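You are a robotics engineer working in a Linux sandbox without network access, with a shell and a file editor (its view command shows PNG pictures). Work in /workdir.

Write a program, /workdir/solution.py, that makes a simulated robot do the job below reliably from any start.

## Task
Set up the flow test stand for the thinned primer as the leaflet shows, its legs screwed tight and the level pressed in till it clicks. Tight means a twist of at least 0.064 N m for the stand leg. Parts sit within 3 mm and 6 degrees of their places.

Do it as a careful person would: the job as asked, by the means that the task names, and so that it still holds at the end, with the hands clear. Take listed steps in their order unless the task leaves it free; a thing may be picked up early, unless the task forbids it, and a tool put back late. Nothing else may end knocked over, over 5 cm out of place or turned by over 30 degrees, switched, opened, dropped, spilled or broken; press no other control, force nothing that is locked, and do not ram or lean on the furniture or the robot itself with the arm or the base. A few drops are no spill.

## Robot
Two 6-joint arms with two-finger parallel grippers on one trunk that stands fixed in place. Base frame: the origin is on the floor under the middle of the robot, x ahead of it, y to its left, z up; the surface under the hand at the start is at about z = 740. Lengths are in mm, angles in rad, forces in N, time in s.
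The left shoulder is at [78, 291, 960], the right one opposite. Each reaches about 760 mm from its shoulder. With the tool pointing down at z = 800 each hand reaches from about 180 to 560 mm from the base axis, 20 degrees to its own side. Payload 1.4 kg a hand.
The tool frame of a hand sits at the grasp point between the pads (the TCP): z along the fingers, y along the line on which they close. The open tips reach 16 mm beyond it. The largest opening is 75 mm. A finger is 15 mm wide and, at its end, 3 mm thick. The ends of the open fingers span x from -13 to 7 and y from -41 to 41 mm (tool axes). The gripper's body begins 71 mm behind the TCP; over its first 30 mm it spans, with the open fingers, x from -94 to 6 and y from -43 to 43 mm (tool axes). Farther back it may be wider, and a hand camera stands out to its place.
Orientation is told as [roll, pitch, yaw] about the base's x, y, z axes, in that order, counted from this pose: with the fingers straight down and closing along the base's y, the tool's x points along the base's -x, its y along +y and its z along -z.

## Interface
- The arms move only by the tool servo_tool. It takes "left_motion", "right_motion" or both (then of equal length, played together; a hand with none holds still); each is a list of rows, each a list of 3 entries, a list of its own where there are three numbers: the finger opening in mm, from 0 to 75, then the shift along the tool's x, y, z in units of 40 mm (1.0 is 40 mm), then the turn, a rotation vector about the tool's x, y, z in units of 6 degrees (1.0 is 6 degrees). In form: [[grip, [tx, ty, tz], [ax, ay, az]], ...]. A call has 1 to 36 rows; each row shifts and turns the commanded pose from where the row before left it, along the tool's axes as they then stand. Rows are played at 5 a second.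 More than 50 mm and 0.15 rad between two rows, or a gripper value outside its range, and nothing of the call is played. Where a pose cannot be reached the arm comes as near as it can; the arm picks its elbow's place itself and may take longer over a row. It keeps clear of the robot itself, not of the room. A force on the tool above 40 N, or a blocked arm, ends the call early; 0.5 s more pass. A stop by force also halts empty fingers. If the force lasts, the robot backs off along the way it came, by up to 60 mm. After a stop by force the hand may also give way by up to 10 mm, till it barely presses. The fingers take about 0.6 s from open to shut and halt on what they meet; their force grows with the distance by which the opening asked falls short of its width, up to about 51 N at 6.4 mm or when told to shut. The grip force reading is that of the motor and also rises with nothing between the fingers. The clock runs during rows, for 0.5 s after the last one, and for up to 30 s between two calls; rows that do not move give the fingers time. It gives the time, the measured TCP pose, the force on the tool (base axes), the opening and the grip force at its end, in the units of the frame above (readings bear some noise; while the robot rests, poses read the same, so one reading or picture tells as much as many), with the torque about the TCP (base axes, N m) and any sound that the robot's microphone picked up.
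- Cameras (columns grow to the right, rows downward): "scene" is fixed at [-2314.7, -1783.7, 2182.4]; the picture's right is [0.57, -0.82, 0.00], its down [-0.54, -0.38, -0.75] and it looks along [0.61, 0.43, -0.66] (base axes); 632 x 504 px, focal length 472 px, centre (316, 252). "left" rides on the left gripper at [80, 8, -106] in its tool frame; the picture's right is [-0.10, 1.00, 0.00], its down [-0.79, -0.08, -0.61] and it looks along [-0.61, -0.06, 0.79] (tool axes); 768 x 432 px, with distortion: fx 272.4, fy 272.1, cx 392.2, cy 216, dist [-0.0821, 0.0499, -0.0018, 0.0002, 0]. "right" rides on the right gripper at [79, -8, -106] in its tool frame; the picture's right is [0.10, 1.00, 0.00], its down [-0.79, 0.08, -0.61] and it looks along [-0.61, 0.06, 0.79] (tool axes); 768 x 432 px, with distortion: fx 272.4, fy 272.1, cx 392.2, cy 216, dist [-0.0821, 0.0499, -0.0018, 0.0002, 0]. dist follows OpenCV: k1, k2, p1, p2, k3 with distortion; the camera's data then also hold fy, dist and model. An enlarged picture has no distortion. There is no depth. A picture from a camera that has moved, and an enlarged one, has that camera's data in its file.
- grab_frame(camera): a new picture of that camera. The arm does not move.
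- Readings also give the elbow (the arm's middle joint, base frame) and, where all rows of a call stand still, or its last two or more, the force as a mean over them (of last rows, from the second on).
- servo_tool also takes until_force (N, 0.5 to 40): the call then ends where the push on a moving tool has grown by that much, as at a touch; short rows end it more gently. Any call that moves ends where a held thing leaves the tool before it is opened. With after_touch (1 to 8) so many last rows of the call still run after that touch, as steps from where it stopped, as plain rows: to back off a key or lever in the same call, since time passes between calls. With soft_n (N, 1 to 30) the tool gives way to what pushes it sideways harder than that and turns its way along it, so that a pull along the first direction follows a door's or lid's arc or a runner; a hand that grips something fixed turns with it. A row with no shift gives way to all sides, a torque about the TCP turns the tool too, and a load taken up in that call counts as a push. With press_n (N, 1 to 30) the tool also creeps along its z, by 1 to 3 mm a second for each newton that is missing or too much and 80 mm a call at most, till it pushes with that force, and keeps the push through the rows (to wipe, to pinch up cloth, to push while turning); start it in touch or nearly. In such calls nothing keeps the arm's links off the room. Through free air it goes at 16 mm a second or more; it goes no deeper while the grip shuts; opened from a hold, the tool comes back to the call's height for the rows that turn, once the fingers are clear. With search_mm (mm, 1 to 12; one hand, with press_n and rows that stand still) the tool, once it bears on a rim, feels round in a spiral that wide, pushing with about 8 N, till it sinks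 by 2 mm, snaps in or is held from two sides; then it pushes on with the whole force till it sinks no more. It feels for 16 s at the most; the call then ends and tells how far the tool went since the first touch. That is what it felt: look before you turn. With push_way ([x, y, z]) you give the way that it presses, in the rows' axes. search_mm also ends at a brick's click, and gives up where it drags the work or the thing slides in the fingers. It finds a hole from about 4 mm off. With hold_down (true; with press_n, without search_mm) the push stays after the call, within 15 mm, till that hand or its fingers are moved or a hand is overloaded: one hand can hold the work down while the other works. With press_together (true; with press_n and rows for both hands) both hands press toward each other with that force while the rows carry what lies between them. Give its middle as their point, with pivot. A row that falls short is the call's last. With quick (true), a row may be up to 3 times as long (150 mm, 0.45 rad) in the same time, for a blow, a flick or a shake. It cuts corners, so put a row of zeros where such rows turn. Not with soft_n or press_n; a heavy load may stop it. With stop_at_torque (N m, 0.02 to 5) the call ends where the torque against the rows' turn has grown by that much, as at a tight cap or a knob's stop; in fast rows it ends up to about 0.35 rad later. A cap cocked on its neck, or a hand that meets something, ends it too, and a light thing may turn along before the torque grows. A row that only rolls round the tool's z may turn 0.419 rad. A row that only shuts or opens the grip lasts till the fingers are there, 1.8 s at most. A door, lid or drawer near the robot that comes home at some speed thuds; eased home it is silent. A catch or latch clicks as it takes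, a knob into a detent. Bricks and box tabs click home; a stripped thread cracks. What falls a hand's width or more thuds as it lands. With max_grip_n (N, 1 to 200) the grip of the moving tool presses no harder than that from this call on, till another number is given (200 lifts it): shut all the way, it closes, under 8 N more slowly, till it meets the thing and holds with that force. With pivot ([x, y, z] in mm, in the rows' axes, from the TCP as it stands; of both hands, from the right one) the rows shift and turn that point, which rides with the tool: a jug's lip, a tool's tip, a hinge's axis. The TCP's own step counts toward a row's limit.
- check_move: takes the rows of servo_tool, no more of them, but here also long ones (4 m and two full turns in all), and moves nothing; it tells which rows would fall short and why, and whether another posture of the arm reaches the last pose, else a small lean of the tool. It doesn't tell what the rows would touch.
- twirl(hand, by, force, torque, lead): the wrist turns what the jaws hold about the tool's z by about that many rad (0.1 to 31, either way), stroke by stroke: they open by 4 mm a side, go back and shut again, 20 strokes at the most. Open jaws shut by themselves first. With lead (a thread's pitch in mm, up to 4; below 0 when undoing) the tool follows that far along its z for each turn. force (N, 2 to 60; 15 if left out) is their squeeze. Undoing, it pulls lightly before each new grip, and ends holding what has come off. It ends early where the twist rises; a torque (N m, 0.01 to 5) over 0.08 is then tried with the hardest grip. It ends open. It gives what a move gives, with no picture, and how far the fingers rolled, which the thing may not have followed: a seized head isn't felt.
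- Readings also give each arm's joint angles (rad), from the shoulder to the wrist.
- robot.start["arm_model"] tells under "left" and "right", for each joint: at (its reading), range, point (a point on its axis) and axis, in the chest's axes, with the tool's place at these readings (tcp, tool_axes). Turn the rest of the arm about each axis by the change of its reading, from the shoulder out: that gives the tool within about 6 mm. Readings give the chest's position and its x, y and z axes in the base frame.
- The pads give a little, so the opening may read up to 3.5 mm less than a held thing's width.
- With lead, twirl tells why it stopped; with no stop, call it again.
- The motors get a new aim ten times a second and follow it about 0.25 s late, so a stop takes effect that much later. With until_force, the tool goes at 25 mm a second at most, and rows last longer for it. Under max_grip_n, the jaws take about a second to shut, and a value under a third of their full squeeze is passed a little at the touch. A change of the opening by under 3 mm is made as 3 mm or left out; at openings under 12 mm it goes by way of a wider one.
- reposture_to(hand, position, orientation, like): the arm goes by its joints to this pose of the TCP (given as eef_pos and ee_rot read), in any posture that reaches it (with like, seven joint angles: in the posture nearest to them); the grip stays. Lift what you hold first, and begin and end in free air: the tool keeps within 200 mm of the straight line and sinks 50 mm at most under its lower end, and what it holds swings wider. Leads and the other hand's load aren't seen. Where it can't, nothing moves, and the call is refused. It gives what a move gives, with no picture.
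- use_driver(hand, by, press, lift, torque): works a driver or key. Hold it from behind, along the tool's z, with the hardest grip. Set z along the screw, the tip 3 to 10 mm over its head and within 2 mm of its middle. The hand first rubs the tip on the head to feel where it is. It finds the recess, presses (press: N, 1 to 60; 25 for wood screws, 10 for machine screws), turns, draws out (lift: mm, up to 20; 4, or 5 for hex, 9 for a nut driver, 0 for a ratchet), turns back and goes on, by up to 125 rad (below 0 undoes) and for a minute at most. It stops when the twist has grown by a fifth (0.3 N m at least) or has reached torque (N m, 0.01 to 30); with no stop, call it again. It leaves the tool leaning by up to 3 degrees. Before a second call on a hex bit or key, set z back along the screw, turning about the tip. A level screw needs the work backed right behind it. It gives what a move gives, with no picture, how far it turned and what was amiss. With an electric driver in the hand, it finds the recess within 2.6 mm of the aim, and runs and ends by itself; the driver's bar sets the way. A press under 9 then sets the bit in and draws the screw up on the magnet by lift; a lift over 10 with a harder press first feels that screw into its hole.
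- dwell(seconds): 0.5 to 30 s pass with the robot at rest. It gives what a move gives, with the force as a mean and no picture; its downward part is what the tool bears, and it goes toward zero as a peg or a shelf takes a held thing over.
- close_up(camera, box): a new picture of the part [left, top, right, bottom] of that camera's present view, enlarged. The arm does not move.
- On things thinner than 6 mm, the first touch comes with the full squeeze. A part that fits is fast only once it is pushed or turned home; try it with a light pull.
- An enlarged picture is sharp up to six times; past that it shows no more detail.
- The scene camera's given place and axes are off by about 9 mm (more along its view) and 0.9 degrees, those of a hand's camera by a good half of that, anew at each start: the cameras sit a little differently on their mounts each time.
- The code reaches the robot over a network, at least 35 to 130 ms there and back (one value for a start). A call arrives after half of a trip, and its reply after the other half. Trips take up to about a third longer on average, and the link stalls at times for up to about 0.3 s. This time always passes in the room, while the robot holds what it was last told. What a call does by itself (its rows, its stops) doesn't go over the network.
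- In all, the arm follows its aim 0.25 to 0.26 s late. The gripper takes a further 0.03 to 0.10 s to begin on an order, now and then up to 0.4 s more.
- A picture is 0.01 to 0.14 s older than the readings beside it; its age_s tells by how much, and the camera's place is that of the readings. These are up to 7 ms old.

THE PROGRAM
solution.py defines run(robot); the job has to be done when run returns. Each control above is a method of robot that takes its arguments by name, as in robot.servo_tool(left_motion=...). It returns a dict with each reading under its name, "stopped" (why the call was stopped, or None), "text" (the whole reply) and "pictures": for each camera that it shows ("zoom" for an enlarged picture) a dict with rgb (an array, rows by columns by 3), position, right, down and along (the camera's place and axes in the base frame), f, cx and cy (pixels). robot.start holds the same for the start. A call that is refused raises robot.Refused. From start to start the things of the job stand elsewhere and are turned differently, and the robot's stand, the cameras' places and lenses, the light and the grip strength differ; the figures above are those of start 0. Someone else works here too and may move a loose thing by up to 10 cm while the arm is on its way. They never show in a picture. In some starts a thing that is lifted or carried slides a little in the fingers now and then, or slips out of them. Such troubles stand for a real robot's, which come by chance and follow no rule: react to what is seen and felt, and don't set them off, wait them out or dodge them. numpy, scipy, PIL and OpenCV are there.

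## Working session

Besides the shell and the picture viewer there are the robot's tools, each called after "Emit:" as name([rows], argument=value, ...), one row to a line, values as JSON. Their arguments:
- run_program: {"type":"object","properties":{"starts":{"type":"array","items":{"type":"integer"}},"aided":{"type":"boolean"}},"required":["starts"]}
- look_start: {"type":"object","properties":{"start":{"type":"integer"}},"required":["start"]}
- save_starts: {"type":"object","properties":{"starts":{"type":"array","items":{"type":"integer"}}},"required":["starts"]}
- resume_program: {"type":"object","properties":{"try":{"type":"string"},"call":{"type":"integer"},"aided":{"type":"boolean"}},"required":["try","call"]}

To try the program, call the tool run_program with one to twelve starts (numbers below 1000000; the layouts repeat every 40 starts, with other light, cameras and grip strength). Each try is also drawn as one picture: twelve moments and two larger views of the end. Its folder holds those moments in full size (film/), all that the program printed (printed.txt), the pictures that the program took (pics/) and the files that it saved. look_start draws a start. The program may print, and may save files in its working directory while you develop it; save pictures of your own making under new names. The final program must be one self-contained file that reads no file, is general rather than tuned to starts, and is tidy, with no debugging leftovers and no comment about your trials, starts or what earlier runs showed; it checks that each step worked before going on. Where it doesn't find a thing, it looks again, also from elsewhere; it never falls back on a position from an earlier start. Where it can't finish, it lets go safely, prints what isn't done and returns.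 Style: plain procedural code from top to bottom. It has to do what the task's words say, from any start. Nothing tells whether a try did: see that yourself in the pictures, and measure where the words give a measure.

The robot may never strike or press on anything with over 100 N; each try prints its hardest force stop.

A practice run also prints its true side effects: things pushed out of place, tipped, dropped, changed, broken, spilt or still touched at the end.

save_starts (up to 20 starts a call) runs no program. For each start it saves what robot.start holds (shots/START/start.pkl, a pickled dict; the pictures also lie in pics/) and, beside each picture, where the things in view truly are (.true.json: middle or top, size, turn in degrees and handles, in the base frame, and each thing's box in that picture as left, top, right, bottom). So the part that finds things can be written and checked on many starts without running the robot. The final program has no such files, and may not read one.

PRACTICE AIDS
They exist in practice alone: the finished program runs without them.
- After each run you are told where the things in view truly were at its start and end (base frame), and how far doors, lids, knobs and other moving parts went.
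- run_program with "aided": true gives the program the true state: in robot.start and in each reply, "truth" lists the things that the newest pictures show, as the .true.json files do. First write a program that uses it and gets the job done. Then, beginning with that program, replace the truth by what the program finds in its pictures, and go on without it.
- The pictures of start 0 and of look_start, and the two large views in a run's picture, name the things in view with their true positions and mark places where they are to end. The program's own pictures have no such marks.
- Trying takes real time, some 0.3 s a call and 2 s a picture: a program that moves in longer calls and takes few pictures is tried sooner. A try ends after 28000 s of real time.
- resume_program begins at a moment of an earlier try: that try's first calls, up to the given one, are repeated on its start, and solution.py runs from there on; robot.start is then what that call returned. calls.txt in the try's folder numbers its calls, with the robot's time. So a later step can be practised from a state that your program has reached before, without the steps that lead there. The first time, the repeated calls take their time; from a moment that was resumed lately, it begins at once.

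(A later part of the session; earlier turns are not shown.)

Emit:
run_program(starts=[0,1,2,3,4,5,6,7,8,9,10,11])

```text
start 0: the program ran to its end; ended at 14 s after 18 calls; force stops 0; side effects: none; picture: runs/010_start0/film.png
truly, at the start (base frame, mm): catch beaker middle [367.0, 371.0, 770.0], turned -125.0 degrees; cup ring middle [490.0, 190.0, 763.0], turned -90.0 degrees; flow cup middle [520.0, -171.0, 773.0], turned 72.0 degrees; paint sieve middle [406.0, -295.0, 758.0], turned 61.0 degrees; stopwatch middle [369.0, -47.0, 749.0], turned 68.0 degrees; stand leg middle [330.0, 240.0, 808.0], turned -90.0 degrees; stand leg middle [330.0, 190.0, 808.0], turned -90.0 degrees; stand leg middle [330.0, 140.0, 808.0], turned -90.0 degrees; bubble level middle [270.0, -86.0, 750.0], turned 101.0 degrees; air cap middle [400.0, -455.0, 767.0], turned -90.0 degrees; nozzle seal middle [325.0, -460.0, 757.0], turned -90.0 degrees
truly, at the end (base frame, mm): catch beaker middle [367.0, 371.0, 770.0], turned -125.0 degrees; cup ring middle [490.0, 190.0, 763.0], turned -90.0 degrees; flow cup middle [520.0, -171.0, 773.0], turned 72.0 degrees; paint sieve middle [406.0, -295.0, 758.0], turned 61.0 degrees; stopwatch middle [369.0, -47.0, 749.0], turned 68.0 degrees; stand leg middle [330.0, 240.0, 808.0], turned -90.0 degrees; stand leg middle [330.0, 190.0, 808.0], turned -90.0 degrees; stand leg middle [330.0, 140.0, 808.0], turned -90.0 degrees; bubble level middle [270.0, -86.0, 750.0], turned 101.0 degrees; air cap middle [400.0, -455.0, 767.0], turned -90.0 degrees; air filter middle [485.0, -475.0, 767.0], turned -90.0 degrees; nozzle seal middle [325.0, -460.0, 757.0], turned -90.0 degrees; filter cover middle [560.0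, -500.0, 756.0], turned -90.0 degrees; air baffle middle [400.0, -525.0, 752.0], turned -90.0 degrees; valve stem middle [325.0, -530.0, 773.0], turned -90.0 degrees; ring nut middle [485.0, -570.0, 760.0], turned -90.0 degrees

start 1: the program ran to its end; ended at 15 s after 18 calls; force stops 0; side effects: none; picture: runs/010_start1/film.png
truly, at the start (base frame, mm): catch beaker middle [409.0, 86.0, 770.0], turned -124.0 degrees; cup ring middle [540.0, 240.0, 763.0], turned -90.0 degrees; flow cup middle [561.0, -113.0, 773.0], turned -45.0 degrees; paint sieve middle [392.0, -133.0, 758.0], turned -163.0 degrees; stopwatch middle [415.0, -14.0, 749.0], turned -115.0 degrees; stand leg middle [380.0, 290.0, 808.0], turned -90.0 degrees; stand leg middle [380.0, 240.0, 808.0], turned -90.0 degrees; stand leg middle [380.0, 190.0, 808.0], turned -90.0 degrees; bubble level middle [314.0, -125.0, 750.0], turned 109.0 degrees; nozzle seal middle [375.0, -410.0, 757.0], turned -90.0 degrees; air cap middle [450.0, -405.0, 767.0], turned -90.0 degrees
truly, at the end (base frame, mm): catch beaker middle [409.0, 86.0, 770.0], turned -124.0 degrees; cup ring middle [540.0, 240.0, 763.0], turned -90.0 degrees; flow cup middle [561.0, -113.0, 773.0], turned -45.0 degrees; paint sieve middle [392.0, -133.0, 758.0], turned -163.0 degrees; stopwatch middle [415.0, -14.0, 749.0], turned -115.0 degrees; stand leg middle [380.0, 290.0, 808.0], turned -90.0 degrees; stand leg middle [380.0, 240.0, 808.0], turned -90.0 degrees; stand leg middle [380.0, 190.0, 808.0], turned -90.0 degrees; bubble level middle [314.0, -125.0, 750.0], turned 109.0 degrees; air cap middle [450.0, -405.0, 767.0], turned -90.0 degrees; nozzle seal middle [375.0, -410.0, 757.0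], turned -90.0 degrees; air filter middle [535.0, -425.0, 767.0], turned -90.0 degrees; valve stem middle [375.0, -480.0, 773.0], turned -90.0 degrees; air baffle middle [450.0, -475.0, 752.0], turned -90.0 degrees; filter cover middle [610.0, -450.0, 756.0], turned -90.0 degrees; ring nut middle [535.0, -520.0, 760.0], turned -90.0 degrees

start 2: the program ran to its end; ended at 15 s after 18 calls; force stops 0; side effects: none; picture: runs/010_start2/film.png
truly, at the start (base frame, mm): catch beaker middle [458.0, 52.0, 770.0], turned 4.0 degrees; cup ring middle [590.0, 190.0, 763.0], turned -90.0 degrees; flow cup middle [419.0, -327.0, 773.0], turned 55.0 degrees; paint sieve middle [658.0, -314.0, 754.0], turned -165.0 degrees; stopwatch middle [415.0, -101.0, 749.0], turned 35.0 degrees; stand leg middle [430.0, 240.0, 808.0], turned -90.0 degrees; stand leg middle [430.0, 190.0, 808.0], turned -90.0 degrees; stand leg middle [430.0, 140.0, 808.0], turned -90.0 degrees; bubble level middle [501.0, -235.0, 756.0], turned 82.0 degrees; nozzle seal middle [425.0, -460.0, 757.0], turned -90.0 degrees; air cap middle [500.0, -455.0, 767.0], turned -90.0 degrees; valve stem middle [425.0, -530.0, 773.0], turned -90.0 degrees; air filter middle [585.0, -475.0, 767.0], turned -90.0 degrees; air baffle middle [500.0, -525.0, 752.0], turned -90.0 degrees; valve spring middle [425.0, -595.0, 764.0], turned -90.0 degrees; paint nozzle middle [500.0, -595.0, 767.0], turned -90.0 degrees
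truly, at the end (base frame, mm): catch beaker middle [458.0, 52.0, 770.0], turned 4.0 degrees; cup ring middle [590.0, 190.0, 763.0], turned -90.0 degrees; flow cup middle [419.0, -327.0, 773.0], turned 55.0 degrees; paint sieve middle [658.0, -314.0, 754.0], turned -165.0 degrees; stopwatch middle [415.0, -101.0, 749.0], turned 35.0 degrees; stand leg middle [430.0, 240.0, 808.0], turned -90.0 degrees; stand leg middle [430.0, 190.0, 808.0], turned -90.0 degrees; stand leg middle [430.0, 140.0, 808.0], turned -90.0 degrees; bubble level middle [501.0, -235.0, 756.0], turned 82.0 degrees; air cap middle [500.0, -455.0, 767.0], turned -90.0 degrees; nozzle seal middle [425.0, -460.0, 757.0], turned -90.0 degrees; valve stem middle [425.0, -530.0, 773.0], turned -90.0 degrees; air filter middle [585.0, -475.0, 767.0], turned -90.0 degrees; air baffle middle [500.0, -525.0, 752.0], turned -90.0 degrees; valve spring middle [425.0, -595.0, 764.0], turned -90.0 degrees; filter cover middle [660.0, -500.0, 756.0], turned -90.0 degrees

start 3: the program ran to its end; ended at 15 s after 18 calls; force stops 0; side effects: none; picture: runs/010_start3/film.png
truly, at the start (base frame, mm): catch beaker middle [486.0, 419.0, 770.0], turned 40.0 degrees; cup ring middle [540.0, 290.0, 763.0], turned -90.0 degrees; flow cup middle [418.0, 71.0, 773.0], turned -90.0 degrees; paint sieve middle [328.0, 24.0, 754.0], turned -66.0 degrees; stopwatch middle [412.0, 158.0, 749.0], turned 124.0 degrees; stand leg middle [380.0, 340.0, 808.0], turned -90.0 degrees; stand leg middle [380.0, 290.0, 808.0], turned -90.0 degrees; stand leg middle [380.0, 240.0, 808.0], turned -90.0 degrees; bubble level middle [386.0, -59.0, 750.0], turned -37.0 degrees; nozzle seal middle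 [375.0, -360.0, 757.0], turned -90.0 degrees; air cap middle [450.0, -355.0, 767.0], turned -90.0 degrees
truly, at the end (base frame, mm): catch beaker middle [486.0, 419.0, 770.0], turned 40.0 degrees; cup ring middle [540.0, 290.0, 763.0], turned -90.0 degrees; flow cup middle [418.0, 71.0, 773.0], turned -90.0 degrees; paint sieve middle [328.0, 24.0, 754.0], turned -66.0 degrees; stopwatch middle [412.0, 158.0, 749.0], turned 124.0 degrees; stand leg middle [380.0, 340.0, 808.0], turned -90.0 degrees; stand leg middle [380.0, 290.0, 808.0], turned -90.0 degrees; stand leg middle [380.0, 240.0, 808.0], turned -90.0 degrees; bubble level middle [386.0, -59.0, 750.0], turned -37.0 degrees; air cap middle [450.0, -355.0, 767.0], turned -90.0 degrees; nozzle seal middle [375.0, -360.0, 757.0], turned -90.0 degrees; air filter middle [535.0, -375.0, 767.0], turned -90.0 degrees; valve stem middle [375.0, -430.0, 773.0], turned -90.0 degrees; air baffle middle [450.0, -425.0, 752.0], turned -90.0 degrees; ring nut middle [535.0, -470.0, 760.0], turned -90.0 degrees; paint nozzle middle [450.0, -495.0, 767.0], turned -90.0 degrees

start 4: the program ran to its end; ended at 15 s after 18 calls; force stops 0; side effects: none; picture: runs/010_start4/film.png
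truly, at the start (base frame, mm): catch beaker middle [376.0, 54.0, 770.0], turned -168.0 degrees; cup ring middle [590.0, 190.0, 763.0], turned -90.0 degrees; flow cup middle [503.0, -125.0, 773.0], turned 0.0 degrees; paint sieve middle [482.0, 35.0, 754.0], turned -5.0 degrees; stopwatch middle [414.0, -149.0, 749.0], turned -75.0 degrees; stand leg middle [430.0, 240.0, 808.0], turned -90.0 degrees; stand leg middle [430.0, 190.0, 808.0], turned -90.0 degrees; stand leg middle [430.0, 140.0, 808.0], turned -90.0 degrees; bubble level middle [510.0, -238.0, 757.0], turned 120.0 degrees; nozzle seal middle [425.0, -460.0, 757.0], turned -90.0 degrees; air cap middle [500.0, -455.0, 767.0], turned -90.0 degrees; valve stem middle [425.0, -530.0, 773.0], turned -90.0 degrees; air baffle middle [500.0, -525.0, 752.0], turned -90.0 degrees; air filter middle [585.0, -475.0, 767.0], turned -90.0 degrees; valve spring middle [425.0, -595.0, 764.0], turned -90.0 degrees
truly, at the end (base frame, mm): catch beaker middle [376.0, 54.0, 770.0], turned -168.0 degrees; cup ring middle [590.0, 190.0, 763.0], turned -90.0 degrees; flow cup middle [503.0, -125.0, 773.0], turned 0.0 degrees; paint sieve middle [482.0, 35.0, 754.0], turned -5.0 degrees; stopwatch middle [414.0, -149.0, 749.0], turned -75.0 degrees; stand leg middle [430.0, 240.0, 808.0], turned -90.0 degrees; stand leg middle [430.0, 190.0, 808.0], turned -90.0 degrees; stand leg middle [430.0, 140.0, 808.0], turned -90.0 degrees; bubble level middle [510.0, -238.0, 757.0], turned 120.0 degrees; air cap middle [500.0, -455.0, 767.0], turned -90.0 degrees; nozzle seal middle [425.0, -460.0, 757.0], turned -90.0 degrees; valve stem middle [425.0, -530.0, 773.0], turned -90.0 degrees; air filter middle [585.0, -475.0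, 767.0], turned -90.0 degrees; air baffle middle [500.0, -525.0, 752.0], turned -90.0 degrees; valve spring middle [425.0, -595.0, 764.0], turned -90.0 degrees; filter cover middle [660.0, -500.0, 756.0], turned -90.0 degrees

start 5: the program ran to its end; ended at 15 s after 18 calls; force stops 0; side effects: none; picture: runs/010_start5/film.png
truly, at the start (base frame, mm): catch beaker middle [252.0, 152.0, 770.0], turned -111.0 degrees; cup ring middle [490.0, 240.0, 763.0], turned -90.0 degrees; flow cup middle [343.0, 68.0, 773.0], turned 62.0 degrees; paint sieve middle [363.0, -300.0, 754.0], turned 9.0 degrees; stopwatch middle [290.0, -82.0, 749.0], turned 8.0 degrees; stand leg middle [330.0, 290.0, 808.0], turned -90.0 degrees; stand leg middle [330.0, 240.0, 808.0], turned -90.0 degrees; stand leg middle [330.0, 190.0, 808.0], turned -90.0 degrees; nozzle seal middle [325.0, -410.0, 757.0], turned -90.0 degrees; air cap middle [400.0, -405.0, 767.0], turned -90.0 degrees; air filter middle [485.0, -425.0, 767.0], turned -90.0 degrees; valve stem middle [325.0, -480.0, 773.0], turned -90.0 degrees; leaflet middle [692.0, -63.0, 873.0], turned -92.0 degrees; air baffle middle [400.0, -475.0, 752.0], turned -90.0 degrees
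truly, at the end (base frame, mm): catch beaker middle [252.0, 152.0, 770.0], turned -111.0 degrees; cup ring middle [490.0, 240.0, 763.0], turned -90.0 degrees; flow cup middle [343.0, 68.0, 773.0], turned 62.0 degrees; paint sieve middle [363.0, -300.0, 754.0], turned 9.0 degrees; stopwatch middle [290.0, -82.0, 749.0], turned 8.0 degrees; stand leg middle [330.0, 290.0, 808.0], turned -90.0 degrees; stand leg middle [330.0, 240.0, 808.0], turned -90.0 degrees; stand leg middle [330.0, 190.0, 808.0], turned -90.0 degrees; bubble level middle [547.0, -261.0, 750.0], turned 75.0 degrees; air cap middle [400.0, -405.0, 767.0], turned -90.0 degrees; air filter middle [485.0, -425.0, 767.0], turned -90.0 degrees; nozzle seal middle [325.0, -410.0, 757.0], turned -90.0 degrees; air baffle middle [400.0, -475.0, 752.0], turned -90.0 degrees; filter cover middle [560.0, -450.0, 756.0], turned -90.0 degrees; valve stem middle [325.0, -480.0, 773.0], turned -90.0 degrees; ring nut middle [485.0, -520.0, 760.0], turned -90.0 degrees

start 6: the program ran to its end; ended at 14 s after 18 calls; force stops 0; side effects: none; picture: runs/010_start6/film.png
truly, at the start (base frame, mm): catch beaker middle [372.0, 80.0, 770.0], turned -56.0 degrees; cup ring middle [490.0, 290.0, 763.0], turned -90.0 degrees; flow cup middle [287.0, -194.0, 773.0], turned 108.0 degrees; paint sieve middle [447.0, -246.0, 754.0], turned 63.0 degrees; stopwatch middle [283.0, 13.0, 749.0], turned -6.0 degrees; stand leg middle [330.0, 340.0, 808.0], turned -90.0 degrees; stand leg middle [330.0, 290.0, 808.0], turned -90.0 degrees; stand leg middle [330.0, 240.0, 808.0], turned -90.0 degrees; bubble level middle [346.0, 201.0, 750.0], turned 73.0 degrees; nozzle seal middle [325.0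, -360.0, 757.0], turned -90.0 degrees; air cap middle [400.0, -355.0, 767.0], turned -90.0 degrees; valve stem middle [325.0, -430.0, 773.0], turned -90.0 degrees; air filter middle [485.0, -375.0, 767.0], turned -90.0 degrees; air baffle middle [400.0, -425.0, 752.0], turned -90.0 degrees
truly, at the end (base frame, mm): catch beaker middle [372.0, 80.0, 770.0], turned -56.0 degrees; cup ring middle [490.0, 290.0, 763.0], turned -90.0 degrees; flow cup middle [287.0, -194.0, 773.0], turned 108.0 degrees; paint sieve middle [447.0, -246.0, 754.0], turned 63.0 degrees; stopwatch middle [283.0, 13.0, 749.0], turned -6.0 degrees; stand leg middle [330.0, 340.0, 808.0], turned -90.0 degrees; stand leg middle [330.0, 290.0, 808.0], turned -90.0 degrees; stand leg middle [330.0, 240.0, 808.0], turned -90.0 degrees; bubble level middle [346.0, 201.0, 750.0], turned 73.0 degrees; air cap middle [400.0, -355.0, 767.0], turned -90.0 degrees; air filter middle [485.0, -375.0, 767.0], turned -90.0 degrees; nozzle seal middle [325.0, -360.0, 757.0], turned -90.0 degrees; air baffle middle [400.0, -425.0, 752.0], turned -90.0 degrees; valve stem middle [325.0, -430.0, 773.0], turned -90.0 degrees; filter cover middle [560.0, -400.0, 756.0], turned -90.0 degrees; ring nut middle [485.0, -470.0, 760.0], turned -90.0 degrees

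start 7: the program ran to its end; ended at 15 s after 18 calls; force stops 0; side effects: none; picture: runs/010_start7/film.png
truly, at the start (base frame, mm): catch beaker middle [402.0, -8.0, 770.0], turned 85.0 degrees; cup ring middle [540.0, 190.0, 763.0], turned -90.0 degrees; flow cup middle [550.0, -349.0, 773.0], turned 52.0 degrees; paint sieve middle [414.0, -304.0, 757.0], turned 140.0 degrees; stopwatch middle [402.0, -97.0, 749.0], turned -95.0 degrees; stand leg middle [380.0, 240.0, 808.0], turned -90.0 degrees; stand leg middle [380.0, 190.0, 808.0], turned -90.0 degrees; stand leg middle [380.0, 140.0, 808.0], turned -90.0 degrees; bubble level middle [321.0, -109.0, 750.0], turned 41.0 degrees; nozzle seal middle [375.0, -460.0, 757.0], turned -90.0 degrees; air cap middle [450.0, -455.0, 767.0], turned -90.0 degrees; valve stem middle [375.0, -530.0, 773.0], turned -90.0 degrees; air filter middle [535.0, -475.0, 767.0], turned -90.0 degrees; air baffle middle [450.0, -525.0, 752.0], turned -90.0 degrees; valve spring middle [375.0, -595.0, 764.0], turned -90.0 degrees; paint nozzle middle [450.0, -595.0, 767.0], turned -90.0 degrees
truly, at the end (base frame, mm): catch beaker middle [402.0, -8.0, 770.0], turned 85.0 degrees; cup ring middle [540.0, 190.0, 763.0], turned -90.0 degrees; flow cup middle [550.0, -349.0, 773.0], turned 52.0 degrees; paint sieve middle [414.0, -304.0, 757.0], turned 140.0 degrees; stopwatch middle [402.0, -97.0, 749.0], turned -95.0 degrees; stand leg middle [380.0, 240.0, 808.0], turned -90.0 degrees; stand leg middle [380.0, 190.0, 808.0], turned -90.0 degrees; stand leg middle [380.0, 140.0, 808.0], turned -90.0 degrees; bubble level middle [321.0, -109.0, 750.0], turned 41.0 degrees; air cap middle [450.0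, -455.0, 767.0], turned -90.0 degrees; nozzle seal middle [375.0, -460.0, 757.0], turned -90.0 degrees; air filter middle [535.0, -475.0, 767.0], turned -90.0 degrees; valve stem middle [375.0, -530.0, 773.0], turned -90.0 degrees; air baffle middle [450.0, -525.0, 752.0], turned -90.0 degrees; filter cover middle [610.0, -500.0, 756.0], turned -90.0 degrees; ring nut middle [535.0, -570.0, 760.0], turned -90.0 degrees

start 8: the program ran to its end; ended at 14 s after 18 calls; force stops 0; side effects: none; picture: runs/010_start8/film.png
truly, at the start (base frame, mm): catch beaker middle [351.0, 127.0, 770.0], turned 111.0 degrees; cup ring middle [540.0, 290.0, 763.0], turned -90.0 degrees; flow cup middle [351.0, -228.0, 766.0], turned 134.0 degrees; paint sieve middle [473.0, -250.0, 754.0], turned -107.0 degrees; stopwatch middle [399.0, 37.0, 749.0], turned 176.0 degrees; stand leg middle [380.0, 340.0, 808.0], turned -90.0 degrees; stand leg middle [380.0, 290.0, 808.0], turned -90.0 degrees; stand leg middle [380.0, 240.0, 808.0], turned -90.0 degrees; bubble level middle [361.0, -36.0, 750.0], turned -27.0 degrees; nozzle seal middle [375.0, -360.0, 757.0], turned -90.0 degrees; air cap middle [450.0, -355.0, 767.0], turned -90.0 degrees; valve stem middle [375.0, -430.0, 773.0], turned -90.0 degrees; air filter middle [535.0, -375.0, 767.0], turned -90.0 degrees; air baffle middle [450.0, -425.0, 752.0], turned -90.0 degrees; valve spring middle [375.0, -495.0, 764.0], turned -90.0 degrees
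truly, at the end (base frame, mm): catch beaker middle [351.0, 127.0, 770.0], turned 111.0 degrees; cup ring middle [540.0, 290.0, 763.0], turned -90.0 degrees; flow cup middle [351.0, -228.0, 766.0], turned 134.0 degrees; paint sieve middle [473.0, -250.0, 754.0], turned -107.0 degrees; stopwatch middle [399.0, 37.0, 749.0], turned 176.0 degrees; stand leg middle [380.0, 340.0, 808.0], turned -90.0 degrees; stand leg middle [380.0, 290.0, 808.0], turned -90.0 degrees; stand leg middle [380.0, 240.0, 808.0], turned -90.0 degrees; bubble level middle [361.0, -36.0, 750.0], turned -27.0 degrees; air cap middle [450.0, -355.0, 767.0], turned -90.0 degrees; nozzle seal middle [375.0, -360.0, 757.0], turned -90.0 degrees; air filter middle [535.0, -375.0, 767.0], turned -90.0 degrees; valve stem middle [375.0, -430.0, 773.0], turned -90.0 degrees; air baffle middle [450.0, -425.0, 752.0], turned -90.0 degrees; ring nut middle [535.0, -470.0, 760.0], turned -90.0 degrees; paint nozzle middle [450.0, -495.0, 767.0], turned -90.0 degrees

start 9: the program ran to its end; ended at 15 s after 18 calls; force stops 0; side effects: none; picture: runs/010_start9/film.png
truly, at the start (base frame, mm): catch beaker middle [274.0, -9.0, 770.0], turned 46.0 degrees; cup ring middle [490.0, 340.0, 763.0], turned -90.0 degrees; flow cup middle [619.0, -106.0, 773.0], turned 146.0 degrees; paint sieve middle [366.0, -18.0, 754.0], turned -74.0 degrees; stopwatch middle [389.0, -192.0, 749.0], turned 95.0 degrees; stand leg middle [330.0, 390.0, 808.0], turned -90.0 degrees; stand leg middle [330.0, 340.0, 808.0], turned -90.0 degrees; stand leg middle [330.0, 290.0, 808.0], turned -90.0 degrees; bubble level middle [375.0, 153.0, 750.0], turned -174.0 degrees; valve stem middle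 [325.0, -380.0, 773.0], turned -90.0 degrees; valve spring middle [325.0, -445.0, 764.0], turned -90.0 degrees; paint nozzle middle [400.0, -445.0, 767.0], turned -90.0 degrees; nozzle seal middle [325.0, -310.0, 757.0], turned -90.0 degrees; air baffle middle [400.0, -375.0, 752.0], turned -90.0 degrees; air cap middle [400.0, -305.0, 767.0], turned -90.0 degrees; ring nut middle [485.0, -420.0, 760.0], turned -90.0 degrees
truly, at the end (base frame, mm): catch beaker middle [274.0, -9.0, 770.0], turned 46.0 degrees; cup ring middle [490.0, 340.0, 763.0], turned -90.0 degrees; flow cup middle [619.0, -106.0, 773.0], turned 146.0 degrees; paint sieve middle [366.0, -18.0, 754.0], turned -74.0 degrees; stopwatch middle [389.0, -192.0, 749.0], turned 95.0 degrees; stand leg middle [330.0, 390.0, 808.0], turned -90.0 degrees; stand leg middle [330.0, 340.0, 808.0], turned -90.0 degrees; stand leg middle [330.0, 290.0, 808.0], turned -90.0 degrees; bubble level middle [375.0, 153.0, 750.0], turned -174.0 degrees; air cap middle [400.0, -305.0, 767.0], turned -90.0 degrees; air filter middle [485.0, -325.0, 767.0], turned -90.0 degrees; air baffle middle [400.0, -375.0, 752.0], turned -90.0 degrees; valve stem middle [325.0, -380.0, 773.0], turned -90.0 degrees; nozzle seal middle [325.0, -310.0, 757.0], turned -90.0 degrees; ring nut middle [485.0, -420.0, 760.0], turned -90.0 degrees; filter cover middle [560.0, -350.0, 756.0], turned -90.0 degrees

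start 10: the program ran to its end; ended at 14 s after 18 calls; force stops 0; side effects: none; picture: runs/010_start10/film.png
truly, at the start (base frame, mm): catch beaker middle [516.0, 459.0, 770.0], turned -90.0 degrees; cup ring middle [490.0, 290.0, 763.0], turned -90.0 degrees; flow cup middle [578.0, -242.0, 773.0], turned -107.0 degrees; paint sieve middle [439.0, -263.0, 754.0], turned 15.0 degrees; stopwatch middle [313.0, 34.0, 749.0], turned 33.0 degrees; stand leg middle [330.0, 340.0, 808.0], turned -90.0 degrees; stand leg middle [330.0, 290.0, 808.0], turned -90.0 degrees; stand leg middle [330.0, 240.0, 808.0], turned -90.0 degrees; bubble level middle [608.0, 12.0, 750.0], turned -21.0 degrees; nozzle seal middle [325.0, -360.0, 757.0], turned -90.0 degrees; air cap middle [400.0, -355.0, 767.0], turned -90.0 degrees; leaflet middle [746.0, 146.0, 873.0], turned -92.0 degrees; valve stem middle [325.0, -430.0, 773.0], turned -90.0 degrees
truly, at the end (base frame, mm): catch beaker middle [516.0, 459.0, 770.0], turned -90.0 degrees; cup ring middle [490.0, 290.0, 763.0], turned -90.0 degrees; flow cup middle [578.0, -242.0, 773.0], turned -107.0 degrees; paint sieve middle [439.0, -263.0, 754.0], turned 15.0 degrees; stopwatch middle [313.0, 34.0, 749.0], turned 33.0 degrees; stand leg middle [330.0, 340.0, 808.0], turned -90.0 degrees; stand leg middle [330.0, 290.0, 808.0], turned -90.0 degrees; stand leg middle [330.0, 240.0, 808.0], turned -90.0 degrees; bubble level middle [608.0, 12.0, 750.0], turned -21.0 degrees; air cap middle [400.0, -355.0, 767.0], turned -90.0 degrees; air filter middle [485.0, -375.0, 767.0], turned -90.0 degrees; nozzle seal middle [325.0, -360.0, 757.0], turned -90.0 degrees; air baffle middle [400.0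, -425.0, 752.0], turned -90.0 degrees; valve stem middle [325.0, -430.0, 773.0], turned -90.0 degrees; filter cover middle [560.0, -400.0, 756.0], turned -90.0 degrees; ring nut middle [485.0, -470.0, 760.0], turned -90.0 degrees

start 11: the program ran to its end; ended at 14 s after 18 calls; force stops 0; side effects: none; picture: runs/010_start11/film.png
truly, at the start (base frame, mm): catch beaker middle [288.0, -51.0, 770.0], turned 84.0 degrees; cup ring middle [440.0, 290.0, 763.0], turned -90.0 degrees; flow cup middle [283.0, -219.0, 773.0], turned 117.0 degrees; paint sieve middle [247.0, 147.0, 754.0], turned -165.0 degrees; stopwatch middle [298.0, 39.0, 749.0], turned 86.0 degrees; stand leg middle [280.0, 340.0, 808.0], turned -90.0 degrees; stand leg middle [280.0, 290.0, 808.0], turned -90.0 degrees; stand leg middle [280.0, 240.0, 808.0], turned -90.0 degrees; bubble level middle [223.0, -29.0, 750.0], turned -147.0 degrees; air cap middle [350.0, -355.0, 767.0], turned -90.0 degrees; nozzle seal middle [275.0, -360.0, 757.0], turned -90.0 degrees; valve stem middle [275.0, -430.0, 773.0], turned -90.0 degrees; air filter middle [435.0, -375.0, 767.0], turned -90.0 degrees; air baffle middle [350.0, -425.0, 752.0], turned -90.0 degrees; valve spring middle [275.0, -495.0, 764.0], turned -90.0 degrees; paint nozzle middle [350.0, -495.0, 767.0], turned -90.0 degrees
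truly, at the end (base frame, mm): catch beaker middle [288.0, -51.0, 770.0], turned 84.0 degrees; cup ring middle [440.0, 290.0, 763.0], turned -90.0 degrees; flow cup middle [283.0, -219.0, 773.0], turned 117.0 degrees; paint sieve middle [247.0, 147.0, 754.0], turned -165.0 degrees; stopwatch middle [298.0, 39.0, 749.0], turned 86.0 degrees; stand leg middle [280.0, 340.0, 808.0], turned -90.0 degrees; stand leg middle [280.0, 290.0, 808.0], turned -90.0 degrees; stand leg middle [280.0, 240.0, 808.0], turned -90.0 degrees; bubble level middle [223.0, -29.0, 750.0], turned -147.0 degrees; air filter middle [435.0, -375.0, 767.0], turned -90.0 degrees; air cap middle [350.0, -355.0, 767.0], turned -90.0 degrees; filter cover middle [510.0, -400.0, 756.0], turned -90.0 degrees; air baffle middle [350.0, -425.0, 752.0], turned -90.0 degrees; ring nut middle [435.0, -470.0, 760.0], turned -90.0 degrees; nozzle seal middle [275.0, -360.0, 757.0], turned -90.0 degrees; valve stem middle [275.0, -430.0, 773.0], turned -90.0 degrees
```

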